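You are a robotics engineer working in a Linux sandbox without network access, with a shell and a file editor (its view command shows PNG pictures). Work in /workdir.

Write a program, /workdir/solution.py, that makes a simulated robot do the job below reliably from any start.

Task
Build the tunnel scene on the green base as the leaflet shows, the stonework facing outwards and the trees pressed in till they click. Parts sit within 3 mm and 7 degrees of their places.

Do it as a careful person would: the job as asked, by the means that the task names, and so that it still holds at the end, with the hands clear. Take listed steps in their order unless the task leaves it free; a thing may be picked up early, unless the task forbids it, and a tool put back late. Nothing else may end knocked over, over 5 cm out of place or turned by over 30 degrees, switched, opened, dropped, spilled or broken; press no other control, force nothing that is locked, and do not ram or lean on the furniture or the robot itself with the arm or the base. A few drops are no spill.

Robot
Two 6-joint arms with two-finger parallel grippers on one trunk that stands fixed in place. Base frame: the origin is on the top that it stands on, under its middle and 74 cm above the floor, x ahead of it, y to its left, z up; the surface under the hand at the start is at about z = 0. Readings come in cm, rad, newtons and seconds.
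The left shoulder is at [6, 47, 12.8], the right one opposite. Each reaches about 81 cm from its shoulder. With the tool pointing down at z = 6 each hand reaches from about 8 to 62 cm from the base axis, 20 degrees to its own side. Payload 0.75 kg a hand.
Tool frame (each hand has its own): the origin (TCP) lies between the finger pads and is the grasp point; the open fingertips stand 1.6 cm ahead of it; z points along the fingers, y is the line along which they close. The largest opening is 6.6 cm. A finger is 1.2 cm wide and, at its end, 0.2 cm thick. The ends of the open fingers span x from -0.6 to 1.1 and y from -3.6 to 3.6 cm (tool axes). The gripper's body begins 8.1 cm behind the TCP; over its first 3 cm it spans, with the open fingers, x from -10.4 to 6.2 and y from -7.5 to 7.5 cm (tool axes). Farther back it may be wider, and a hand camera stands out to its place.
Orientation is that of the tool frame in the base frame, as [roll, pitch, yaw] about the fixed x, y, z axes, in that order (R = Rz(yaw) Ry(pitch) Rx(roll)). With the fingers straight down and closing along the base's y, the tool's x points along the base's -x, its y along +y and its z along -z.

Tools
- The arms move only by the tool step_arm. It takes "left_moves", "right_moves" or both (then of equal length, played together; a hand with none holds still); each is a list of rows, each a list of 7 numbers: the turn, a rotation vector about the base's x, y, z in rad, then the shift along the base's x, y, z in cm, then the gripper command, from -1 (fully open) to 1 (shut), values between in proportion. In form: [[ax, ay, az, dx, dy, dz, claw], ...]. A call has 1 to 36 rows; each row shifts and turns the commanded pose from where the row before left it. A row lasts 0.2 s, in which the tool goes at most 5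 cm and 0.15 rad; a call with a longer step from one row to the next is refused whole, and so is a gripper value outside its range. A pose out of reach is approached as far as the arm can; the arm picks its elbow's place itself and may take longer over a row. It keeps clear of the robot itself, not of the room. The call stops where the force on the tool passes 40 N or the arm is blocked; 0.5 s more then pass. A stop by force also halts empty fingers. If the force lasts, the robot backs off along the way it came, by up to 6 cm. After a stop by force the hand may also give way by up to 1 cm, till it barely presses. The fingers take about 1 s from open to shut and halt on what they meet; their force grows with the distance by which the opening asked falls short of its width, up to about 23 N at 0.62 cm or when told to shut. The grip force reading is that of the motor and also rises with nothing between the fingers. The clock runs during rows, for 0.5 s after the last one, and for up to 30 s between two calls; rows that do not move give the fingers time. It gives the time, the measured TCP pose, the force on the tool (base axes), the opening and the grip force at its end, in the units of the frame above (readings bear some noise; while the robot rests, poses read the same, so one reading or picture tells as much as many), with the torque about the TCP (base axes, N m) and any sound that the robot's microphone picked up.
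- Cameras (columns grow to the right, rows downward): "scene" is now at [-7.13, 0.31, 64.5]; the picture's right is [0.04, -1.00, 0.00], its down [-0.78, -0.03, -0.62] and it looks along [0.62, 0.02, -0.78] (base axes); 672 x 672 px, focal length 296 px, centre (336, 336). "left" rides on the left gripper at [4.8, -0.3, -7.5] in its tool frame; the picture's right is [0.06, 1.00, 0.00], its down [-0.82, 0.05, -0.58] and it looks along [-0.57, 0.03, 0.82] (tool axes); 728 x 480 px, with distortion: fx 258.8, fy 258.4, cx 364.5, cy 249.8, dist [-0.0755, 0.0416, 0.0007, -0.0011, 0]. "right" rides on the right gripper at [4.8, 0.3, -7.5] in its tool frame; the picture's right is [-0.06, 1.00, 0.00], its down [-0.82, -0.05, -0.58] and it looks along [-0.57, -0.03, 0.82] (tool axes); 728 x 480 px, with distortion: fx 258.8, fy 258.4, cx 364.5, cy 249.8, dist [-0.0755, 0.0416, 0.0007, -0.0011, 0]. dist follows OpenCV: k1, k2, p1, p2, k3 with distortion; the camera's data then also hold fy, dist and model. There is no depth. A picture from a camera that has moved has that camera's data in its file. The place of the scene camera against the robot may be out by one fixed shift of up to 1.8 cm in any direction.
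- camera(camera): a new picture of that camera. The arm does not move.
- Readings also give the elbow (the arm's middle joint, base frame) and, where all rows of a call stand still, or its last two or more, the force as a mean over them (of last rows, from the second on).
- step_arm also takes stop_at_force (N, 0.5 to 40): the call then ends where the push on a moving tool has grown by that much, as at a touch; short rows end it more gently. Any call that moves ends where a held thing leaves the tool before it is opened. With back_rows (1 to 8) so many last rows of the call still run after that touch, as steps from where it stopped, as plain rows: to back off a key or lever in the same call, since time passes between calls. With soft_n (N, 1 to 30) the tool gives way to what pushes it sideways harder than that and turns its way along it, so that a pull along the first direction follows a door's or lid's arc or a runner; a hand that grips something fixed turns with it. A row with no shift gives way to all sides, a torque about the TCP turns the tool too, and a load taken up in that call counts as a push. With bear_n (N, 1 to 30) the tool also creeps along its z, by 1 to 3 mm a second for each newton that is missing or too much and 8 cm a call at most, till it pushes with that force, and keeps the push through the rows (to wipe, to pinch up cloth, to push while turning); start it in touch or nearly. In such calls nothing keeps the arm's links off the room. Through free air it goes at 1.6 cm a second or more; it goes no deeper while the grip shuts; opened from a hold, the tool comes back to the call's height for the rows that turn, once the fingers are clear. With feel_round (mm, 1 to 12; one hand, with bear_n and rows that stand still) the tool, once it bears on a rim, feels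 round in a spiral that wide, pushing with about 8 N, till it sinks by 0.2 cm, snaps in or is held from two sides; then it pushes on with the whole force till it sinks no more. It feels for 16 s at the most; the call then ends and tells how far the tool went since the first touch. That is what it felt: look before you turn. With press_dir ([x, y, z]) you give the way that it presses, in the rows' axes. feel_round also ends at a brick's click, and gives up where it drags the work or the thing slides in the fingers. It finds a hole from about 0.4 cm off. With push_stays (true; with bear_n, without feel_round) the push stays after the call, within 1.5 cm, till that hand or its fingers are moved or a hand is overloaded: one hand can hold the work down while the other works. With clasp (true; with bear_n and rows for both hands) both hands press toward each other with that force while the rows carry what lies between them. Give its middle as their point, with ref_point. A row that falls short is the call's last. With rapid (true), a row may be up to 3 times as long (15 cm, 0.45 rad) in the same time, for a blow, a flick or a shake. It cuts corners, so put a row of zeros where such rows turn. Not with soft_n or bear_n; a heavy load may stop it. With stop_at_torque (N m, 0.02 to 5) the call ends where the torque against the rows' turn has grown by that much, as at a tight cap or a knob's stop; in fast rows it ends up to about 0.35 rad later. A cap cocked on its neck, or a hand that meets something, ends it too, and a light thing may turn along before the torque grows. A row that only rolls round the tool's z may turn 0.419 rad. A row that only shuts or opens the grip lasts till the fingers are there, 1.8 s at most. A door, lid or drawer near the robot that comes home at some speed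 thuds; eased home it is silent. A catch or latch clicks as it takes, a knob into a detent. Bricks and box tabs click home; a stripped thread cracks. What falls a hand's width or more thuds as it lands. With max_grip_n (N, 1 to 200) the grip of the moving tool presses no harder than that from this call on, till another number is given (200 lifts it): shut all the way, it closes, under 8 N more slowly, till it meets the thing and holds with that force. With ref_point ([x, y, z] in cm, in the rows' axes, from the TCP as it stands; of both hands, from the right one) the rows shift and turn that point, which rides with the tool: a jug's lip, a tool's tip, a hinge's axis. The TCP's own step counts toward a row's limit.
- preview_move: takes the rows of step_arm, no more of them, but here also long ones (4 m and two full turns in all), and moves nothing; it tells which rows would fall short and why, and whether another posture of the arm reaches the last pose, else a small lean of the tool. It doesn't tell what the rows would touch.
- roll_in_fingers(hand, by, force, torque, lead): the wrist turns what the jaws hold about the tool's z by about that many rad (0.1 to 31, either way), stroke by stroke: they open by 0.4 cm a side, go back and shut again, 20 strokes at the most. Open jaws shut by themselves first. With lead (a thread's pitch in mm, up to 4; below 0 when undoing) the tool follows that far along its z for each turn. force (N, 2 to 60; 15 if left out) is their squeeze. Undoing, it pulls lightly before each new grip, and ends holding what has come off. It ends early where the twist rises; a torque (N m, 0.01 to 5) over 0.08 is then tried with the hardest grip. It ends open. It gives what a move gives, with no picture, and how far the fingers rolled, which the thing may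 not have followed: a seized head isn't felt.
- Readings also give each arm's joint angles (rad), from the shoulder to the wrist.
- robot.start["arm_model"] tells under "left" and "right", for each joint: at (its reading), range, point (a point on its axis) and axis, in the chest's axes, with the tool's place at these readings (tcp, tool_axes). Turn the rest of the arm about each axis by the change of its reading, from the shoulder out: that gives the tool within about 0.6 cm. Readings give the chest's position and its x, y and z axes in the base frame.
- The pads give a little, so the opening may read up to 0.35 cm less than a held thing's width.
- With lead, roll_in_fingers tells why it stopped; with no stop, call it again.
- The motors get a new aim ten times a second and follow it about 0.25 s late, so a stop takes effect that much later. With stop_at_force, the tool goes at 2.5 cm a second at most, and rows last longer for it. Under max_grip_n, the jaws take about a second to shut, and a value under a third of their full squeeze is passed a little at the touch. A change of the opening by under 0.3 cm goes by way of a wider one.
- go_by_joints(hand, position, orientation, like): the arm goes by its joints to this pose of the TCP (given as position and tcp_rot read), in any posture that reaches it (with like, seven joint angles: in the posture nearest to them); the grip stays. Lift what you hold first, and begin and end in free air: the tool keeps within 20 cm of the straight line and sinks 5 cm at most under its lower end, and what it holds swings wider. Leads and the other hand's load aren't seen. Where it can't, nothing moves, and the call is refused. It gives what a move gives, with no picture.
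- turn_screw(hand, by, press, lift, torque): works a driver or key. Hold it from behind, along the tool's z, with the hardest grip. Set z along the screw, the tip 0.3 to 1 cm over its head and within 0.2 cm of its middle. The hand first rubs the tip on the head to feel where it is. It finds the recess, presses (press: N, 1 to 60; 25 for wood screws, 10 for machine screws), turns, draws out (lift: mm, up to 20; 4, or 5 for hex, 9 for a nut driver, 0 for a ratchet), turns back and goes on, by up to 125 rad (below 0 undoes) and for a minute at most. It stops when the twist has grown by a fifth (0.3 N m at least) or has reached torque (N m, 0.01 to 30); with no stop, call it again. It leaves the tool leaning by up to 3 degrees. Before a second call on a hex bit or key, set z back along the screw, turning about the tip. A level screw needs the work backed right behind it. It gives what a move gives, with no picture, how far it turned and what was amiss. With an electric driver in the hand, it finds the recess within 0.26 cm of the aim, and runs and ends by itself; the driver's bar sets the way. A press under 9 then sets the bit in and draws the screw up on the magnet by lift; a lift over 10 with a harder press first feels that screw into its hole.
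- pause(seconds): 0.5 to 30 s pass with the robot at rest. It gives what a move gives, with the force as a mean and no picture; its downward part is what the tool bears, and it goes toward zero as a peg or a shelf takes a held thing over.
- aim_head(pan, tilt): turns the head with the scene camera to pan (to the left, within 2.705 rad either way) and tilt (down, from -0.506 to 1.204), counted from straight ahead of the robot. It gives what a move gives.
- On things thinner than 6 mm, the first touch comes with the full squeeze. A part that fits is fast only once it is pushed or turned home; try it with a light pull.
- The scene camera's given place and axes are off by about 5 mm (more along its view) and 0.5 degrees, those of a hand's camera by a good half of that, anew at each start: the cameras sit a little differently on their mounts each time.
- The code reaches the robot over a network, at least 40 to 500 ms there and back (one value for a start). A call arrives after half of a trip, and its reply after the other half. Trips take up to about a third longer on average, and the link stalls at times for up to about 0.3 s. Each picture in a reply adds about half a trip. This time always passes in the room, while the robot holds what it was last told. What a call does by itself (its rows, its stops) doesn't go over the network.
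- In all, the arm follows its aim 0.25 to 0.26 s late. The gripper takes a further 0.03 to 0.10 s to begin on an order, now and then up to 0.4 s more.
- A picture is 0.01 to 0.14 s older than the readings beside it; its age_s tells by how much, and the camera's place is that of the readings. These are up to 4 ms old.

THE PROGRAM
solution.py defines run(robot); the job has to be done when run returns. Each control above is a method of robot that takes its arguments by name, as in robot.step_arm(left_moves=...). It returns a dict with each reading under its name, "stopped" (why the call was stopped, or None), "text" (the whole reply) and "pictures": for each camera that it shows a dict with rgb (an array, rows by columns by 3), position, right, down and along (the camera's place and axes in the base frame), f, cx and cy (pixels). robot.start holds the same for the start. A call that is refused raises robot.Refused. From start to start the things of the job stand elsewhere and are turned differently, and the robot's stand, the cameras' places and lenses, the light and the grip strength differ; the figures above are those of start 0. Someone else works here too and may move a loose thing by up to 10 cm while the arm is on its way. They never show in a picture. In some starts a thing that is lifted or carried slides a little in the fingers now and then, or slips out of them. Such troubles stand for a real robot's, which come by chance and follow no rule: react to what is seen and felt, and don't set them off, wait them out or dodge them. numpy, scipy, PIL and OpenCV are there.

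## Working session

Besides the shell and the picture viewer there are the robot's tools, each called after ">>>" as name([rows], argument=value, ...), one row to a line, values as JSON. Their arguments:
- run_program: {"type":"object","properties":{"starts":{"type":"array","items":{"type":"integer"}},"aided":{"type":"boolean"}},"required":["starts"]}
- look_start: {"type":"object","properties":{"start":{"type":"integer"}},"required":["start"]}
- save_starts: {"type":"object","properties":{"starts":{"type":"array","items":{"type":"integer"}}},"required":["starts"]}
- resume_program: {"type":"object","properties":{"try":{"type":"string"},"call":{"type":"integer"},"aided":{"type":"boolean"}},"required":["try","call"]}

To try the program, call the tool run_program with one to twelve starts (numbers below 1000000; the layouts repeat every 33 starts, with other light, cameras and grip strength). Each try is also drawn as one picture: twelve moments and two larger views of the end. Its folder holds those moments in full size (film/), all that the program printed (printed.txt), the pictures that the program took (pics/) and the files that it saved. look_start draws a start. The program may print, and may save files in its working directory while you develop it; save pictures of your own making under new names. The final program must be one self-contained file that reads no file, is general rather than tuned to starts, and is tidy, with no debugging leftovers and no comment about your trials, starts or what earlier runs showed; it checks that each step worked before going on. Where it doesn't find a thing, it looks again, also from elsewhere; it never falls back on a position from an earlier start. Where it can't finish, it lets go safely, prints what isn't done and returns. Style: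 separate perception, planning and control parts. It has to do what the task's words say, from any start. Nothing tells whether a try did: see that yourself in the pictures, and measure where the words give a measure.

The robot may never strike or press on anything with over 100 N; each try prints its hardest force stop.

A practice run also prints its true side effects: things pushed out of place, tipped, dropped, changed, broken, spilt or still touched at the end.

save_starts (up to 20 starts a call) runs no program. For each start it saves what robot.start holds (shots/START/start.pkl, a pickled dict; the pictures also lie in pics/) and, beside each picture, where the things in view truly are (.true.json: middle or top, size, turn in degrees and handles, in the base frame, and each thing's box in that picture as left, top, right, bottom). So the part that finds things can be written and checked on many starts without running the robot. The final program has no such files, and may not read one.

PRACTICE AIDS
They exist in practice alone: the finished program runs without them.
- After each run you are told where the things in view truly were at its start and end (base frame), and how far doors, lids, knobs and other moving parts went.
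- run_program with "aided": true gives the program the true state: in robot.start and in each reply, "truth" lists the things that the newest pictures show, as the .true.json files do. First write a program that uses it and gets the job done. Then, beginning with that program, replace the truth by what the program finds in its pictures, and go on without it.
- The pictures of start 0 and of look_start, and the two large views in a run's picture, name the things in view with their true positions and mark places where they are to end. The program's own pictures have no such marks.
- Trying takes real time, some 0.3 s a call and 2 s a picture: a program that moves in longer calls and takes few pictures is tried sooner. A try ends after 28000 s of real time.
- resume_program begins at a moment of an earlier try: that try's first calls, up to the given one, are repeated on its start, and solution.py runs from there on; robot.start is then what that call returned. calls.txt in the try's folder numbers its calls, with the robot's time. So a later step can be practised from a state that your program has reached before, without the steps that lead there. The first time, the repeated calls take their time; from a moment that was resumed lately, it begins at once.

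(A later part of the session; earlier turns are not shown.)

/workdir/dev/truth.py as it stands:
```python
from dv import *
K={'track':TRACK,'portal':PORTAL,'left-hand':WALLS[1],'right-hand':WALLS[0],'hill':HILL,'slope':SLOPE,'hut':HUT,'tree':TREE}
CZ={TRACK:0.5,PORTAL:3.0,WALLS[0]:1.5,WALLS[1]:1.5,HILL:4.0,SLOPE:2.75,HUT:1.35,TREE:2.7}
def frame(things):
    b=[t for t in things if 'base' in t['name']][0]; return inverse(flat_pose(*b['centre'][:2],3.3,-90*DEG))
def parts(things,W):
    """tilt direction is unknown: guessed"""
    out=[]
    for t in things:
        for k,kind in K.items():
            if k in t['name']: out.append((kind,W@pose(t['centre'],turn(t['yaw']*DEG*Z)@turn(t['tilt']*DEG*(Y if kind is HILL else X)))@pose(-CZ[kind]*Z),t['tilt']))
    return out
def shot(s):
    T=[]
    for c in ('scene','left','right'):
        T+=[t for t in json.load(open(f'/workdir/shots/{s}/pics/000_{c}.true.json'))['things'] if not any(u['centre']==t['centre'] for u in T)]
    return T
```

```bash
cd /workdir; awk '$1>=1590' runs/031_start338/trace.txt | cut -c1-220 | head -150; cat runs/031_start338/printed.txt | tail -20
```

```text
 1592       lower 2 [-0.03  0.06  0.09] [-3.8, 4.2, -0.4]
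 1592       pic 202 left [-14.25   4.65  12.68] [('base', 0.69, 161), ('board', 0.34, 19)]
 1592       pic 203 right [-15.82 -15.27   7.82] [('base', 0.8, 210), ('board', 0.58, 27)]
 1592    measure tree [202, 203] agr 0.83 sup 0.87 spill 0.00 pat 1.00 ext 77 [ 0.01  0.    0.04  0.15 -0.05  0.02]
 1595       trim 1 [-0.01  0.06 -0.11 -0.15  0.06  0.15]
 1597    !! snap None
 1600       press 3.5 [0.03 0.   0.01]
 1603       grip left 2.26 2.46
 1605       grip left 2.61 2.61
 1606       grip left 2.96 2.99
 1608       grip left 4.05 4.09
 1611       pic 204 left [-14.17   4.72  15.93] [('base', 0.62, 210), ('board', 0.39, 20)]
 1611       pic 205 right [-15.86 -15.27   7.89] [('base', 0.8, 206), ('board', 0.58, 27)]
 1611    measure tree [204, 205] agr 0.84 sup 0.89 spill 0.00 pat 1.00 ext 85 [-0.02 -0.01  0.02  0.11 -0.07  0.04]
 1618       grip left 6.6 6.61
 1624       pic 206 scene [  0.32 -41.59  60.97] [('base', 0.72, 284), ('board', 0.67, 492)]
 1624 plan tree [-10.5  -7. ] ('left', 0, 'from', array([-14.67, -12.77,  -2.96]), 'to', array([-10.5 ,  -7.01,   0.03]), 'tilt 15', 'call', 732)
 1626       grip left 4.05 4.09
 1633       pic 207 left [-12.27 -21.74  10.11] [('base', 0.57, 101), ('board', 0.75, 96)]
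 1633    measure tree [207] agr 0.58 sup 0.95 spill 0.04 pat 1.00 ext 41 [ 0.09  0.1  -0.06  3.66  1.74  6.93]
 1633 SETBACK the tree has shifted 
 1643       grip left 6.6 6.61
 1643       pic 208 scene [  0.32 -41.59  60.98] [('base', 0.72, 284), ('board', 0.67, 492)]
 1643 plan tree [-10.5  -7. ] ('left', 0, 'from', array([-14.58, -12.67,  -3.02]), 'to', array([-10.5 ,  -6.99,   0.03]), 'tilt 30', 'call', 738)
 1646       grip left 4.05 4.09
 1653       pic 209 left [-12.95 -19.09  10.78] [('base', 0.48, 114), ('board', 0.68, 78)]
 1653    measure tree [209] agr 0.59 sup 0.96 spill 0.02 pat 1.00 ext 45 [-0.13  0.05  0.02  2.08 -2.21  3.08]
 1658       trim 2 [-0.04 -0.01  0.1  -0.14  0.43 -0.19]
 1665       trim 3 [ 0.06 -0.01 -0.01 -0.66  0.12 -0.12]
 1667       grip left 0 2.44
 1682       pic 210 left [-18.11  -5.32  11.2 ] [('base', 0.64, 137), ('board', 0.57, 107)]
 1682       pic 211 right [ -5.83 -23.54  10.56] [('base', 0.66, 178), ('board', 0.64, 128)]
 1682    measure tree [210, 211] agr 0.54 sup 0.63 spill 0.00 pat 1.00 ext 117 [-2.07  0.19  0.57  1.54 25.37  1.7 ]
 1682 SETBACK the tree has slipped in the fingers 
 1682 plan tree [-10.5  -7. ] ('left', 0, 'from', array([-14.72, -12.63,  -3.01]), 'to', array([-10.5 ,  -7.01,   0.03]), 'tilt 55', 'call', 753)
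 1704       pic 212 left [-10.43 -15.26   7.51] [('base', 0.74, 149), ('board', 0.59, 45)]
 1704       pic 213 right [ 11.55 -16.87  13.65] [('base', 0.67, 193), ('board', 0.66, 129)]
 1704    measure tree [212, 213] agr 0.51 sup 0.07 spill 0.00 pat 1.00 ext 92 [ 0.01 -0.06 -0.   -0.03  0.1   0.02]
 1704 SETBACK the tree can't be made out in the hand 
 1704 plan tree [-10.5  -7. ] ('left', 0, 'from', array([-14.72, -12.63,  -3.01]), 'to', array([-10.5 ,  -7.01,   0.03]), 'tilt 55', 'call', 758)
 1717       pic 214 left [-10.27 -15.38   7.68] [('base', 0.72, 151), ('board', 0.61, 45)]
 1717       pic 215 right [ 12.74 -13.35  11.75] [('base', 0.74, 166), ('board', 0.68, 92)]
 1717    measure tree [214, 215] agr 0.48 sup 0.09 spill 0.00 pat 1.00 ext 100 [ 0.   -0.04  0.01 -0.09  0.16  0.02]
 1717 SETBACK the tree can't be made out in the hand 
 1717 plan tree [-10.5  -7. ] ('left', 0, 'from', array([-14.72, -12.63,  -3.01]), 'to', array([-10.52,  -7.01,   0.03]), 'tilt 55', 'call', 763)
 1742       pic 216 left [-16.41  -1.22   7.67] [('base', 0.75, 168), ('board', 0.63, 121)]
 1742       pic 217 right [-10.72 -23.68  10.43] [('base', 0.71, 194), ('board', 0.64, 112)]
 1742    measure tree [216, 217] agr 0.55 sup 0.48 spill 0.00 pat 1.00 ext 123 [ 0.02  0.02 -0.03  0.18 -0.1  -0.  ]
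 1745       trim 1 [-0.    0.04 -0.09 -0.17  0.04  0.17]
 1749       lower 2 [-0.05 -0.07  0.08] [1.0, -1.6, -0.2]
 1749       pic 218 left [-16.44  -1.16   6.29] [('base', 0.74, 162), ('board', 0.61, 122)]
 1749       pic 219 right [-10.78 -23.66  10.48] [('base', 0.69, 177), ('board', 0.64, 112)]
 1749    measure tree [218, 219] agr 0.51 sup 0.51 spill 0.00 pat 1.00 ext 119 [ 0.04  0.09 -0.01  0.82 -1.04  0.07]
 1749       trim 0 [ 0.01 -0.01 -0.07 -0.7   1.01  0.04]
 1755       press 3.5 [-0.36 -0.04 -0.47]
 1755       pic 220 left [-16.69  -1.25   4.64] [('base', 0.78, 147), ('board', 0.63, 58)]
 1755       pic 221 right [-10.79 -23.65  10.51] [('base', 0.69, 158), ('board', 0.62, 96)]
 1755    measure tree [220, 221] agr 0.65 sup 0.68 spill 0.00 pat 1.00 ext 82 [-0.03  0.01 -0.01  0.21  0.1   0.03]
 1755       pic 222 left [-16.68  -1.25   4.67] [('base', 0.77, 148), ('board', 0.63, 57)]
 1755       pic 223 right [-10.8  -23.65  10.51] [('base', 0.69, 159), ('board', 0.62, 97)]
 1755    measure tree [222, 223] agr 0.66 sup 0.70 spill 0.00 pat 1.00 ext 83 [-0.    0.02  0.01  0.14  0.04  0.01]
 1755       pic 224 left [-16.67  -1.24   4.69] [('base', 0.77, 146), ('board', 0.65, 57)]
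 1755       pic 225 right [-10.8  -23.64  10.5 ] [('base', 0.69, 159), ('board', 0.62, 97)]
 1755    measure tree [224, 225] agr 0.65 sup 0.72 spill 0.00 pat 1.00 ext 82 [0.   0.02 0.02 0.17 0.05 0.02]
 1755 SETBACK the tree hasn't clicked 
 1763 plan tree [-10.5  -7. ] ('left', 0, 'from', array([-14.72, -12.63,  -3.01]), 'to', array([-10.49,  -7.02,   0.03]), 'tilt 55', 'call', 783)
 1777       pic 226 left [-14.63   0.16   7.5 ] [('base', 0.71, 159), ('board', 0.63, 116)]
 1777       pic 227 right [-12.62 -20.71  10.16] [('base', 0.62, 258), ('board', 0.67, 62)]
 1777    measure tree [226, 227] agr 0.53 sup 0.61 spill 0.00 pat 1.00 ext 126 [-0.   -0.02 -0.02  0.2  -0.01  0.03]
 1780       trim 1 [-0.03 -0.01  0.06 -0.35 -0.15  0.14]
 1784       lower 2 [ 0.08 -0.02  0.09] [-4.0, 3.4, -0.7]
 1784       pic 228 left [-14.56   0.27   6.21] [('base', 0.72, 177), ('board', 0.63, 92)]
 1784       pic 229 right [-12.63 -20.7   10.2 ] [('base', 0.64, 245), ('board', 0.66, 65)]
 1784    measure tree [228, 229] agr 0.47 sup 0.58 spill 0.00 pat 1.00 ext 125 [ 0.01  0.   -0.    0.38  0.16  0.02]
 1788       trim 1 [-0.02 -0.01 -0.06 -0.48 -0.42  0.04]
 1792       press 3.5 [-0.36  0.03 -0.29]
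 1792       pic 230 left [-15.     0.23   4.66] [('base', 0.72, 122), ('board', 0.61, 65)]
 1792       pic 231 right [-12.65 -20.69  10.22] [('base', 0.62, 230), ('board', 0.68, 59)]
 1792    measure tree [230, 231] agr 0.64 sup 0.65 spill 0.00 pat 1.00 ext 89 [ 0.04 -0.04  0.02 -0.12 -0.1  -0.03]
 1797       press 7 [-0.52  0.08 -1.36]
 1798       pic 232 left [-15.12   0.35   3.67] [('base', 0.71, 118), ('board', 0.61, 50)]
 1798       pic 233 right [-12.66 -20.67  10.23] [('base', 0.61, 218), ('board', 0.66, 58)]
 1798    measure tree [232, 233] agr 0.64 sup 0.56 spill 0.01 pat 1.00 ext 73 [-0.   -0.01 -0.   -0.28 -0.18 -0.03]
 1798       pic 234 left [-15.13   0.36   3.67] [('base', 0.69, 127), ('board', 0.62, 51)]
 1798       pic 235 right [-12.66 -20.65  10.24] [('base', 0.6, 218), ('board', 0.69, 57)]
 1798    measure tree [234, 235] agr 0.64 sup 0.57 spill 0.01 pat 1.00 ext 73 [-0.   -0.    0.   -0.13 -0.13 -0.02]
 1798 SETBACK the tree hasn't clicked 
 1804 ABANDON
 1830       lower 6 [0.1  0.03 0.3 ] [1.1, 0.6, 2.4]
 1834       grip left 2.26 2.46
 1836       grip left 2.61 2.58
 1838       grip left 2.96 2.99
 1839       grip left 4.05 4.06
 1842 LOSE tree
 1842 inspect
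 1846       pic 236 left [-15.51  -7.67  12.59] [('base', 0.72, 247), ('board', 0.74, 71)]
 1850       pic 237 right [15.14 -9.35 13.82] [('base', 0.68, 319), ('board', 0.7, 126)]
 1850    measure hill [236, 237] agr 0.56 sup 0.64 spill 0.05 pat 1.00 ext 155 [ 0.01  0.03 -0.01 -0.45 -0.22  0.15]
 1850    measure slope [236, 237] none None
 1850    measure slope [236, 237] agr 0.77 sup 0.81 spill 0.03 pat 1.00 ext 42 [ 0.01  0.01 -0.01 -0.04 -0.12  0.18]
 1850    measure track [236, 237] agr 0.69 sup 0.88 spill 0.01 pat 0.83 ext 245 [-0.   -0.02 -0.03 -0.1   0.    0.03]
 1850    measure portal [236, 237] agr 0.62 sup 0.83 spill 0.00 pat 1.00 ext 149 [ 0.03  0.11 -0.09  1.    0.77  2.18]
 1850    measure portal [236, 237] agr 0.64 sup 0.77 spill 0.00 pat 1.00 ext 160 [ 0.02  0.02 -0.05 -0.05  0.25  0.15]
 1850    measure tree [236, 237] none None
 1850    measure track [236, 237] agr 0.67 sup 0.86 spill 0.01 pat 0.98 ext 191 [-0.    0.02 -0.01 -0.2   0.1  -0.1 ]
 1850    measure right-hand wall [236, 237] agr 0.67 sup 0.74 spill 0.01 pat 0.73 ext 34 [ 0.02 -0.   -0.02  0.04  0.06 -0.1 ]
 1850    measure right-hand wall [236, 237] none None
 1850    measure left-hand wall [236, 237] agr 0.72 sup 0.80 spill 0.02 pat 0.29 ext 41 [-0.02  0.01 -0.01 -0.06 -0.05  0.07]
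 1850    measure left-hand wall [236, 237] agr 0.77 sup 0.85 spill 0.02 pat 0.73 ext 73 [ 0.01 -0.   -0.03  0.07  0.1   0.13]
 1850    measure hut [236, 237] agr 0.74 sup 0.90 spill 0.00 pat 1.00 ext 77 [ 0.02 -0.02 -0.02  0.08 -0.02  0.15]
 1850    measure tree [236, 237] none None
 1862       grip left 6.6 6.58
 1866       pic 238 scene [  0.32 -41.59  60.97] [('base', 0.72, 284), ('board', 0.67, 492)]
 1872       pic 239 left [-21.31 -22.2   17.66] [('base', 0.72, 226), ('board', 0.63, 286)]
 1876       pic 240 left [ -1.94 -25.32  19.59] [('base', 0.62, 246), ('board', 0.58, 116)]
 1876 discover [ -7.37 -23.81  -1.7 ] [239, 240, 238]
 1876    found tree [ -3.94 -21.94  -2.  ] [ 110.44    9.9  -102.05] agr 0.88 sup 0.71 spill 0.00 pat 1.00 ext 125
 1876 discover [ -7.37 -23.81  -1.7 ] [239, 240]
 1876 plan tree [-10.5  -7. ] ('left', 0, 'from', array([ -3.94, -21.94,  -2.  ]), 'to', array([-10.5 ,  -7.  ,   0.03]), 'tilt 38', 'call', 831)
 1880       grip left 4.05 4.09
 1886       pic 241 left [-17.9  -28.85   1.42] [('base', 0.56, 140), ('board', 0.7, 140)]
 1886    measure tree [241] agr 0.78 sup 0.81 spill 0.00 pat 1.00 ext 35 [-0.12 -0.09  0.    0.25  2.02 -0.31]
 1890       trim 2 [0.02 0.03 0.05 0.44 0.2  0.13]
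 1902       trim 5 [ 0.03  0.   -0.01  0.48  0.45 -0.17]
 1903       grip left 0 2.41
 1920       pic 242 left [-11.34  -5.87  14.81] [('base', 0.7, 228), ('board', 0.71, 130)]
 1920       pic 243 right [  3.41 -13.06  12.21] [('base', 0.72, 181), ('board', 0.56, 96)]
 1920    measure tree [242, 243] agr 0.82 sup 0.86 spill 0.00 pat 1.00 ext 84 [-0.06  0.04 -0.14  0.46  0.72 -0.79]
 1926       trim 2 [-0.06 -0.01  0.14 -0.35  0.05 -0.07]
 1929       lower 2 [ 0.09 -0.14  0.07] [-4.8, 4.4, -0.7]
 1929       pic 244 left [-11.02  -5.76  13.74] [('base', 0.69, 202), ('board', 0.72, 116)]
 1929       pic 245 right [  3.34 -13.    12.26] [('base', 0.74, 172), ('board', 0.58, 91)]
 1929    measure tree [244, 245] agr 0.83 sup 0.87 spill 0.00 pat 1.00 ext 84 [-0.02  0.03 -0.    0.26  0.16 -0.01]
 1934       trim 2 [-0.02  0.01 -0.02 -0.41 -0.39 -0.01]
 1937    !! snap None
 1939       press 3.5 [-0.05 -0.    0.02]
 1942       grip left 2.23 2.44
 1944       grip left 2.58 2.58
 1946       grip left 2.93 2.87
 1948       grip left 4.05 4.09
 1950       pic 246 left [-12.49  -3.42  15.49] [('base', 0.69, 260), ('board', 0.72, 134)]
 1950       pic 247 right [  3.33 -12.95  12.26] [('base', 0.71, 161), ('board', 0.58, 104)]
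 1950    measure tree [246, 247] agr 0.79 sup 0.88 spill 0.00 pat 1.00 ext 103 [ 0.01 -0.01  0.   -0.06  0.    0.01]
 1950 inspect
 1957       pic 248 left [-19.44  -8.    14.7 ] [('base', 0.71, 200), ('board', 0.68, 99)]
 1962       pic 249 right [ 11.41 -15.56  11.26] [('base', 0.67, 307), ('board', 0.7, 57)]
 1962    measure hill [248, 249] agr 0.47 sup 0.73 spill 0.05 pat 1.00 ext 229 [-0.01  0.   -0.01 -0.13 -0.19  0.22]
 1962    measure slope [248, 249] agr 0.69 sup 0.08 spill 0.08 pat 1.00 ext 33 [-0.    0.01  0.01 -0.01  0.07 -0.11]
 1962    measure slope [248, 249] agr 0.74 sup 0.77 spill 0.05 pat 1.00 ext 49 [-0.19  0.21 -0.11  3.61  1.02  1.64]
 1962    measure track [248, 249] agr 0.75 sup 0.83 spill 0.01 pat 0.79 ext 242 [-0.01 -0.02 -0.03 -0.51  0.19  0.05]
VERDICT OK 0
6 setbacks t 1990 cpu 175 mem 162 pics 254
```

```bash
cd /workdir; cat src/h_job.py
```

```text
# ======================================================================================
# Control: the job
# ======================================================================================

class Scout:
    """Takes the pictures that keep the belief about the world true."""

    SWEEP = [(0, 8, 0), (0, -12, 0)] + [
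        (x * side, y, -2) for x, y in ((22, 8), (20, -14), (42, 10), (18, -32), (45, -10)) for side in SIDES]

    def __init__(self, link, pilot):
        self.link, self.pilot, self.planner, self.world = link, pilot, pilot.planner, pilot.world
        self.eyes, self.calibrated, self.sought = Eyes(self.world), False, set()

    def look(self, camera):
        return self.eyes.place(self.link.picture(camera))

    def survey(self):
        """A picture of the whole table, which also shows where the leaflet stands."""
        overview = self.look("scene")
        self.world.leaflet = spot_leaflet(overview)
        return overview

    def look_around(self, hand, place, count, distances=(16, 26), side=np.zeros(3)):
        """Pictures of a place from so many different directions, by choice on a given side of it."""
        pictures = []

        def dislike(toward):
            seen = sum(np.maximum(toward @ unit(picture.eye - place), 0) ** 4 for picture in pictures)
            return 8 * (toward[..., 2] - 0.72) ** 2 + 4 * seen - 5 * toward @ side

        for _ in range(count):
            if self.pilot.travel(hand, (q for q, _ in self.planner.viewpoints(hand, place, distances, dislike))):
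                pictures.append(self.look(hand))
        return pictures

    def visit(self, place, count, distances=(16, 26), side=np.zeros(3)):
        """Pictures of a place by the nearer hand, or by the other if that one finds no way."""
        for hand in sorted(HANDS, key=lambda hand: length(place - self.world.calibration.footing(hand)[:3, 3])):
            self.pilot.go_home(other(hand))
            if pictures := self.look_around(hand, place, count, distances, side):
                return pictures
        return []

    def calibrate(self):
        self.survey()
        for hand, side in zip(HANDS, SIDES):
            self.look_around(hand, -4 * side * X, 2, (22, 28))
            self.look_around(hand, -4 * side * X, 3, (16, 24))
            self.pilot.go_home(hand)
        self.calibrated = True

    def take_stock(self, needed):
        """Checks that the loose parts are still there, and looks for missing ones.

        The whole table is searched if the needed kind is missing, or anything that hasn't been sought before.
        """
        world = self.world
        for hand in HANDS:
            self.pilot.go_home(hand)
        overview = self.survey()
        for part in world.loose_parts():
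            if self.eyes.has_vanished(part, overview):
                world.lose(part)
        world.uncharted = True
        try:
            self._follow_up(overview, overview)
            for place in np.array(world.leads + self.SWEEP, float):
                if needed in world.missing() or set(world.missing()) - self.sought:
                    for picture in self.visit(place, 1, (26, 34)):
                        self._follow_up(picture, overview)
            world.leads, self.sought = [], set(world.missing())
        finally:
            world.uncharted = False

    def inspect(self):
        """Measures the seated parts from both ends of the tunnel, and those that seem amiss from closer by."""
        world, base = self.world, self.world.calibration.base()
        pictures = []
        for hand, side in zip(HANDS, SIDES):
            mouth, corner = apply(base, (-4 * side, 0, 2)), base[:3, :3] @ (-0.7 * side, -0.7, 0)
            pictures += self.look_around(hand, mouth, 1, (18, 24), corner)
        sightings = {part: self.eyes.measure(part, pictures) for part in world.parts if part.seat is not None}
        for part, sighting in sightings.items():
            if sighting and not (sighting.present and sits_at(part.kind, sighting.pose, world.pose_of(part))):
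                world.unseat(part)
                self.examine(part)

    def examine(self, part):
        """Measures a loose part anew, from the side that faces away from the hill."""
        place = apply(part.pose, part.kind.shape.middle)
        side = unit((place - self.world.calibration.base()[:3, 3]) * (3, 1, 0))
        sighting = self.eyes.measure(part, self.visit(place, 2, (14, 24), side))
        if sighting and sighting.present:
            part.pose = sighting.pose
        elif sighting:
            self.world.lose(part)

    def _follow_up(self, picture, overview):
        """Looks closely at each place at which a picture hints at a missing part."""
        world, visited = self.world, []
        while world.missing() and len(visited) < 8 + len(world.parts):
            spots = [spot for spot in strange_spots(picture, world.solids(), world.missing())
                     if all(length(spot - seen) > 3 for seen in visited)]
            if not spots:
                break
            visited.append(spots[0])
            close_ups = self.visit(spots[0], 2)
            self.eyes.discover(close_ups + [overview], spots[0])
            self.eyes.discover(close_ups, spots[0])  # a part may have been moved since the overview was taken
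        self._check_faces()

    def _check_faces(self):
        """Looks squarely at the front or upper face of each doubtful plate."""
        for plate in filter(self.world.in_doubt, self.world.loose_parts()):
            place, normal = apply(plate.pose, plate.kind.shape.middle), plate.pose[:3, 1]
            self.eyes.read_faces(self.visit(place, 2, (14, 22), normal * np.sign(normal @ (Z - Y))))


class Builder:
    """Carries one part from where it is to a station."""

    def __init__(self, link, scout):
        self.link, self.scout, self.pilot, self.planner = link, scout, scout.pilot, scout.planner
        self.world, self.eyes, self.arms = scout.world, scout.eyes, link.arms
        self.station = self.planned_base = None

    def pick_up(self, hold):
        hand, part, grasp, arm = hold.hand, hold.part, hold.grasp, self.arms[hold.hand]
        back, pad = pose(-grasp.lead * Z), (PAD_X, 0, FINGERTIP)
        self.pilot.go_home(other(hand))
        arm.set_grip(gape(grasp.grip))
        self.pilot.travel_to(hand, part.pose @ grasp.pose @ back)
        planned = part.pose
        self._measure_at_rest(part, [hand])
        if displacement(part.kind, part.pose, planned) > 0.6:
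            raise Setback(f"the {part.kind.name} has shifted")
        goal = self.planner.off_the_ground(part.pose @ grasp.pose, gape(grasp.grip))
        self.pilot.trim(hand, goal @ back @ pose(0.6 * Z), pad, height_slack=0.3)
        with self.pilot.way_back(hand):
            self.pilot.glide(hand, goal, touching=True)
            self.pilot.trim(hand, goal, pad)
        with suppress(Setback):
            arm.set_grip(0)
        if not fits(grasp.grip, arm.opening):
            self.let_go(hold)
            self.world.lose(part)
            raise Setback(f"the fingers didn't close on the {part.kind.name} as they should")
        miss = gap(inverse(part.pose @ grasp.pose) @ self.world.tool(hand), ORIGIN)
        hold.grasp = replace(grasp, pose=grasp.pose @ nudged(ORIGIN, miss * (1, 0, 1, 0, 1, 0)))
        self.world.hold = hold
        self.pilot.glide(hand, *shifted(self.world.tool(hand), self.planner.way_up(part)), touching=True)

    def let_go(self, hold):
        """Eases the fingers open, so that the part settles between them, and draws them back."""
        arm = self.arms[hold.hand]
        self.pilot.relax(hold.hand)
        hold.part.pose, self.world.hold = self.world.pose_of(hold.part), None
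        for opening in (arm.opening - 0.15, arm.opening + 0.2, arm.opening + 0.55, gape(hold.grasp.grip)):
            arm.set_grip(opening, rows=4)
        self.pilot.glide(hold.hand, self.world.tool(hold.hand) @ pose(-hold.grasp.lead * Z))

    def note_loss(self):
        """Counts the held part as missing if the fingers have shut past it."""
        hold = self.world.hold
        if hold and not fits(hold.grasp.grip, self.arms[hold.hand].opening):
            self.arms[hold.hand].set_grip(0)
            if self.arms[hold.hand].opening < SHUT:
                self.world.lose(hold.part)

    def check_hold(self):
        """Measures how the part lies in the fingers; gives how far that is from the former belief."""
        hold = self.world.hold
        if self.arms[hold.hand].opening < SHUT:
            raise Setback(f"the {hold.part.kind.name} has left the fingers")
        believed, sighting = self.world.pose_of(hold.part), self.eyes.measure(hold.part, [*map(self.scout.look, HANDS)])
        if not (sighting and sighting.present):
            raise Setback(f"the {hold.part.kind.name} can't be made out in the hand")
        hold.grasp = replace(hold.grasp, pose=inverse(sighting.pose) @ self.world.tool(hold.hand))
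        return displacement(hold.part.kind, sighting.pose, believed)

    def put_down(self, station):
        """Takes the held part to a station, lets go of it there and measures where it has come to rest."""
        hold, self.station, self.planned_base = self.world.hold, station, self.world.calibration.base()
        self.pilot.go_home(other(hold.hand))
        self.pilot.travel_to(hold.hand, self._tool_at(station.way_in[0]))
        self.pilot.travel(other(hold.hand), self.planner.watch_posts(hold, station))
        if self.check_hold() > 0.8:
            raise Setback(f"the {hold.part.kind.name} has slipped in the fingers")
        if displacement(hold.part.kind, self._target(), station.pose) > 1:
            raise Setback("the base has been moved")
        with self.pilot.way_back(hold.hand, rise=TAB):
            self._insert(hold)
        self.let_go(hold)
        self.world.calibration.loosen_base(0.03)
        self._measure_at_rest(hold.part, HANDS)

    def abandon(self):
        """Lowers the held part by touch, at a free place if there is a way to one, and lets go."""
        hold, carry = self.world.hold, self.planner.carry_aside(self.world.hold.part)
        self.pilot.go_home(other(hold.hand))
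        if carry:
            over = shifted(carry[1].pose, 3 * Z) @ hold.grasp.pose
            self.pilot.travel(hold.hand, [self.world.calibration.readings(hold.hand, over)])
        tool, corners = self.world.tool(hold.hand), apply(self.world.pose_of(hold.part), hold.part.kind.shape.corners)
        self.pilot.lower(hold.hand, tool, shifted(tool, (TABLE_TOP - corners[:, 2].min()) * Z))
        self.let_go(hold)
        self.world.lose(hold.part)

    def nudge(self, stroke):
        """Moves a part with the tips of the shut fingers, and measures where it has got to."""
        hand, (above, ready, *touches, clear, away) = stroke.hand, stroke.poses
        self.pilot.go_home(other(hand))
        self.arms[hand].set_grip(0)
        self.pilot.travel_to(hand, above)
        self.scout.look(hand)
        self.pilot.trim(hand, ready, (PAD_X, 0, FINGERTIP), height_slack=0.3)
        self.pilot.glide(hand, *touches, touching=True, pace=CREEP)
        stroke.part.pose = stroke.outcome
        self.pilot.glide(hand, clear, away)
        self.pilot.go_home(hand)
        self.scout.examine(stroke.part)

    def _target(self):
        """The pose of the present station; one on the base goes along when that is pushed."""
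        shift = ORIGIN if self.station.seat is None else self.world.calibration.base() @ inverse(self.planned_base)
        return shift @ self.station.pose

    def _tool_at(self, offset):
        return shifted(self._target(), offset) @ self.world.hold.grasp.pose

    def _foot(self):
        """The held part's origin in the tool frame."""
        return inverse(self.world.hold.grasp.pose)[:3, 3]

    def _insert(self, hold):
        """Lines a part up over each narrow place of its way in, lowers it through and presses it home.

        If the fingertips would meet the ground first, it is only lined up just above its place.
        """
        hand, kind, pilot, way_in = hold.hand, hold.part.kind, self.pilot, self.station.way_in
        pilot.trim(hand, self._tool_at(way_in[0]), self._foot(), height_slack=0.5)
        for above, gate in zip(way_in, way_in[1:]):
            arc, joints = pilot.shoulder_arc(hand, self._foot())
            hover = gate - CHAMFER * Z + (pilot.HOVER + CHAMFER) * arc
            if pilot.lower(hand, self._tool_at(above), self._tool_at(hover)) > 0.35 or self.check_hold() > 0.4:
                raise Setback(f"the {kind.name} has met something on its way in")
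            pilot.trim(hand, self._tool_at(hover), self._foot(), height_slack=0.2)
            depth = min(0.55, gate[2] - self._least_height())
            self.arms[hand].follow([self.arms[hand].q - (pilot.HOVER + depth) * joints], SLOW / 2, touching=True)
        if self._least_height() > 0.02:
            pilot.trim(hand, self._tool_at(self._least_height() * Z), self._foot(), height_slack=0.09)
        elif kind.clicks and self.station.seat is not None:
            self._press_till_click(hold)
        else:
            self._press_home(hold)

    def _least_height(self):
        """How high above its station the held part is when the fingertips come close to the ground."""
        tool = self._tool_at(0)
        return gap(self.planner.off_the_ground(tool, gape(self.world.hold.grasp.grip)), tool)[2]

    def _sink(self, hand):
        """Presses the held part lightly into its station, wiggling it where it sticks in the funnel."""
        height, stuck, stalls = gap(self.world.tool(hand), self._tool_at(0))[2], False, 0
        while stalls < 3:
            self.pilot.press(hand, self._tool_at(0), self._foot(), 3.5, radius=0.25 * stuck)
            self.world.calibration.loosen_base(0.1 * stuck)
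            before, height = height, gap(self.world.tool(hand), self._tool_at(0))[2]
            if height < 0.1 or not self.station.way_in[-1][2] or self.world.has_clicked(self.station.seat):
                return
            stuck = before - height < 0.12
            stalls += stuck

    def _press_home(self, hold):
        kind = hold.part.kind
        slack = 0.4 if self.station.seat is None else kind.depth / 2 + 0.03
        for _ in range(2):
            self._sink(hold.hand)
            self.check_hold()
            now, target = self.world.pose_of(hold.part), self._target()
            rise = (apply(now, kind.shape.corners) - apply(target, kind.shape.corners))[:, 2].max()
            if rise < slack and displacement(kind, now, target) < 0.55:
                return
            if displacement(kind, now, target) > 0.9:
                break
        raise Setback(f"the {kind.name} hasn't gone in")

    def _press_till_click(self, hold):
        self._sink(hold.hand)
        for force in (7, 12, 18):
            if not self.world.has_clicked(self.station.seat) and self.check_hold() < 0.4:
                if displacement(hold.part.kind, self.world.pose_of(hold.part), self._target()) < 0.5:
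                    self.pilot.press(hold.hand, self._tool_at(0), self._foot(), force)
                    self.pilot.relax(hold.hand)
        if not self.world.has_clicked(self.station.seat):
            raise Setback(f"the {hold.part.kind.name} hasn't clicked")

    def _measure_at_rest(self, part, cameras):
        sighting = self.eyes.measure(part, [*map(self.scout.look, cameras)])
        if not (sighting and sighting.present):
            self.world.lose(part)
            raise Setback(f"the {part.kind.name} is not where it should be")
        part.pose = sighting.pose


def find_stand(link):
    """The rough pose of the robot in the world, or None if the base is nowhere to be seen."""
    for hand, arm in link.arms.items():
        with suppress(Setback):
            arm.follow([HOME[hand]], FAST)
    for pan, tilt in ((0, 1.0), (0.4, 0.9), (-0.4, 0.9)):
        link.robot.aim_head(pan=pan, tilt=tilt)
        base, likeness = spot_base(link.picture("scene"), flat_pose(34, 0, -TABLE_TOP, -90 * DEG), 22, 30 * DEG)
        if likeness > 0.35:
            return inverse(base)
    return None


class Job:
    """Works through the leaflet's steps. After each action or setback it decides afresh from what it knows."""

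    ACTIONS_PER_STEP = 32
    SETBACKS_PER_HOLD = 5

    def __init__(self, link, stand):
        self.world = World(Calibration(stand), link.arms)
        self.planner = Planner(self.world)
        self.pilot = Pilot(self.world, self.planner)
        self.scout = Scout(link, self.pilot)
        self.builder = Builder(link, self.scout)
        self.inspection_due, self.setbacks, self.impasses = False, Counter(), Counter()
        link.listener = self.world.note_sound

    def run(self):
        world, actions = self.world, Counter()
        while (world.open_steps() or self.inspection_due) and max(actions.values(), default=0) < self.ACTIONS_PER_STEP:
            actions[len(world.open_steps())] += 1
            self._attempt(self._advance)
        for _ in range(3):
            self._attempt(self._withdraw)
        for kind, seat in world.open_steps():
            print(f"Not done: the {kind.name} at ({seat[0, 3]:.1f}, {seat[1, 3]:.1f}) cm from the middle of the base")

    def _attempt(self, action):
        try:
            action()
        except (Setback, ValueError, cv2.error) as setback:  # a fit to a poor picture may have no solution
            print("Setback:", setback)
            self.setbacks[self.world.hold] += 1
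            self.world.calibration.loosen_base(0.1)

    def _advance(self):
        world = self.world
        self.builder.note_loss()
        kind, seat = (world.open_steps() or [(None, None)])[0]
        if not self.scout.calibrated:
            self.scout.calibrate()
        elif world.hold and self.setbacks[world.hold] >= self.SETBACKS_PER_HOLD:
            self.builder.abandon()
        elif world.hold:
            self._carry(kind, seat)
        elif self.inspection_due:
            self.scout.inspect()
            self._note_seated()
            self.inspection_due = False
        else:
            self._fill(kind, seat)

    def _fill(self, kind, seat):
        upright = self.world.calibration.base() @ seat
        leaning = [part for part in self.world.loose_parts(kind) if leans_at(kind, part.pose, upright)]
        if leaning:
            stroke = self.planner.righting_stroke(leaning[0], upright)
            if not stroke:
                raise Setback(f"there is no room to push the {kind.name} upright")
            self.builder.nudge(stroke)
            self._note_seated()
        else:
            self.scout.take_stock(kind)
            if not self._note_seated():
                self._carry(kind, seat)

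    def _carry(self, kind, seat):
        carry = self.planner.next_carry(kind, seat)
        if not carry:
            self.planner.failures.clear()
            if not self.world.hold:
                self._start_afresh(kind)
            raise Setback(f"no way is found to bring a {kind.name} to its seat")
        hold, station = carry
        place = hold.part.pose
        try:
            if not self.world.hold:
                self.builder.pick_up(hold)
            place = station.pose
            self.builder.put_down(station)
        except Setback:
            self.planner.failures.append((hold.hand, place @ hold.grasp.pose))
            self.inspection_due |= place is station.pose and station.seat is not None
            raise
        if station.seat is seat and not self._note_seated():
            self.scout.examine(hold.part)
            self._note_seated()

    def _start_afresh(self, kind):
        """Forgets parts that can't be taken, so that they are found anew; the next time, draws one into the open."""
        self.impasses[kind] += 1
        if self.impasses[kind] % 2 == 0:
            for part in self.world.loose_parts(kind):
                if stroke := self.planner.freeing_stroke(part):
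                    self.builder.nudge(stroke)
                    return
        for part in self.world.loose_parts(kind):
            self.world.lose(part)

    def _note_seated(self):
        """Ticks off the next steps for which a part has been seen in the seat; tells whether there were any."""
        world, ticked = self.world, False
        for kind, seat in world.open_steps():
            place = world.calibration.base() @ seat
            parts = [part for part in world.loose_parts(kind) if sits_at(kind, part.pose, place)]
            if not parts or kind.clicks and not world.has_clicked(seat):
                break
            parts[0].seat, ticked = seat, True
            self.inspection_due |= all(due is not kind for due, _ in world.open_steps())
        return ticked

    def _withdraw(self):
        self.builder.note_loss()
        if self.world.hold:
            self.builder.abandon()
        for hand in HANDS:
            self.pilot.go_home(hand)


def run(robot):
    link = Link(robot)
    stand = find_stand(link)
    if stand is None:
        print("Not done: the base is nowhere to be seen, so nothing is built.")
    else:
        Job(link, stand).run()
```

```bash
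cd /workdir/dev; sed -n 1,40p v1.py; echo ------; sed -n 1,40p v2.py; echo ------; sed -n 1,40p v3.py; echo -----; cat rp.py | head -90; rm -f faces.pkl; df -h /workdir | tail -1
```

```text
"""v1.py run pic [pic...]: fitted outline in the measure that used that picture"""
from rp import *
R=Run(sys.argv[1]); ims=[]
for n in map(int,sys.argv[2:]):
    e=[e for e in R.tag('measure') if n in e['pics']][0]; w=R.world(e['world']); part=w.parts[e['part']]; sh=part.kind.shape; T=e['result']['pose'] if e['result'] else w.pose_of(part)
    for k in e['pics']:
        p=R.pic(k); ims+=[show(p,it,apply(T,sh.middle),sh.radius*1.15,330,solids=w.solids(but=part),gam=.65) for it in ([],[(sh,T)])]
save(ims,4)
------
"""v2.py run:t ...: the discover pictures at or before time t"""
from rp import *
ims=[]
for a in sys.argv[1:]:
    n,t=a.split(':'); R=Run(n); e=[e for e in R.tag('discover') if e['t']<=float(t) and len(e['pics'])==2][-1]; w=R.world(e['world'])
    for k in e['pics']: ims.append(show(R.pic(k),[],e['centre'],9,330,solids=w.solids(),gam=.65))
save(ims,4)
------
from rp import *
R=Run(sys.argv[1]); ims=[]
c=np.array(eval(sys.argv[2]),float)
for n in map(int,sys.argv[4:]):
    ims.append(show(R.pic(n),[],c,float(sys.argv[3]),330,solids=[],gam=.65))
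save(ims,4)
-----
"""replay helpers: rebuild pictures and worlds from a run's log"""
from dv import *
from truth import K,CZ,frame
from types import SimpleNamespace as NS
import sol
class Run:
    def __init__(s,name):
        s.dir=name if name.startswith('/') else sorted(glob.glob('/workdir/runs/'+name.replace('_','_start')))[-1]; s.name=s.dir.split('/')[-1].replace('start','')
        s.log=pickle.load(open(s.dir+'/log.pkl','rb'))
        s.files={int(f.split('/')[-1].split('_')[0]):f for f in glob.glob(s.dir+'/pics/*.png')}
        fs=sorted(glob.glob(s.dir+'/pics/*.png'),key=lambda f:int(f.split('/')[-1].split('_')[0]))[3:]
        s.cam={e['n']:e for e in s.log if e['tag']=='call' and e['name']=='camera'}
        s.files=dict(zip(range(len(s.cam)-len(fs)+1,len(s.cam)+1),fs))
        s.placed={e['n']:e for e in s.log if e['tag']=='placed'}
        tr=s.log[0]['reply'].get('truth'); s.W=frame(tr) if tr else None
    def tag(s,t): return [e for e in s.log if e['tag']==t]
    def pic(s,n):
        e=s.placed[n]; assert e['name'] in s.files[n]; p=Picture(e['name'],{**s.cam[n]['reply']['pic'],'rgb':np.array(Image.open(s.files[n]).convert('RGB'))})
        p.n=n; p.pose=e['pose']; p.white=e['white']; p.robot_solids=[(SHAPES[i],T) for i,T in e['robot']]; return p
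    def world(s,d):
        c=Calibration(d['stand']); c.state=d['state'].copy(); w=World(c,{h:NS(q=d['q'][h],opening=d['opening'][h]) for h in HANDS}); w.leaflet=d['leaflet']; w.uncharted=d['uncharted']
        w.parts=[Part(KINDS[k],T,None if i is None else KINDS[k].seats[i]) for k,T,i in d['parts']]
        if d['hold']: h,i,g,T,l=d['hold']; w.hold=Hold(h,w.parts[i],Grasp(w.parts[i].kind.grips[min(g,len(w.parts[i].kind.grips)-1)],T,l))
        return w
    def truth(s,ns):
        """[(kind, centre in world, yaw in world, tilt)]"""
        out=[]
        for n in ns:
            for t in s.cam[n]['reply'].get('truth',[]):
                for k,kind in K.items():
                    c=apply(s.W,t['centre'])
                    if k in t['name'] and not any(o[0] is kind and length(o[1]-c)<.3 for o in out): out.append((kind,c,t['yaw']+90,t['tilt']))
        return out
    def err(s,kind,T,ns):
        c=apply(T,CZ[kind]*Z); L=[t for t in s.truth(ns) if t[0] is kind]
        if not L: return None
        t=min(L,key=lambda t:length(t[1]-c)); per=360/kind.symmetry; dy=(np.arctan2(T[1,0],T[0,0])/DEG-t[2]+per/2)%per-per/2
        return np.array([*(c-t[1]),dy*(kind is not TREE),np.arccos(T[2,2].clip(-1,1))/DEG-t[3]])
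def runs(pat): 
    for d in sorted(glob.glob('/workdir/runs/'+pat.replace('_','_start')+('' if '_' in pat else '_*'))):
        if glob.glob(d+'/log.pkl'): yield Run(d)
def save(ims,cols,f='a'):
    h,w=ims[0].shape[:2]; ims=ims+[0*ims[0]]*(-len(ims)%cols)
    Image.fromarray(np.vstack([np.hstack([cv2.resize(i,(w,h)) for i in ims[k:k+cols]]) for k in range(0,len(ims),cols)])).save(f'/workdir/v/{f}.png')
/dev/vda        252G   16G   66G  20% /
```

```bash
cd /workdir/dev; ./py v1.py 031_338 207 209 210 212 216 232
```

```text
(no output)
```

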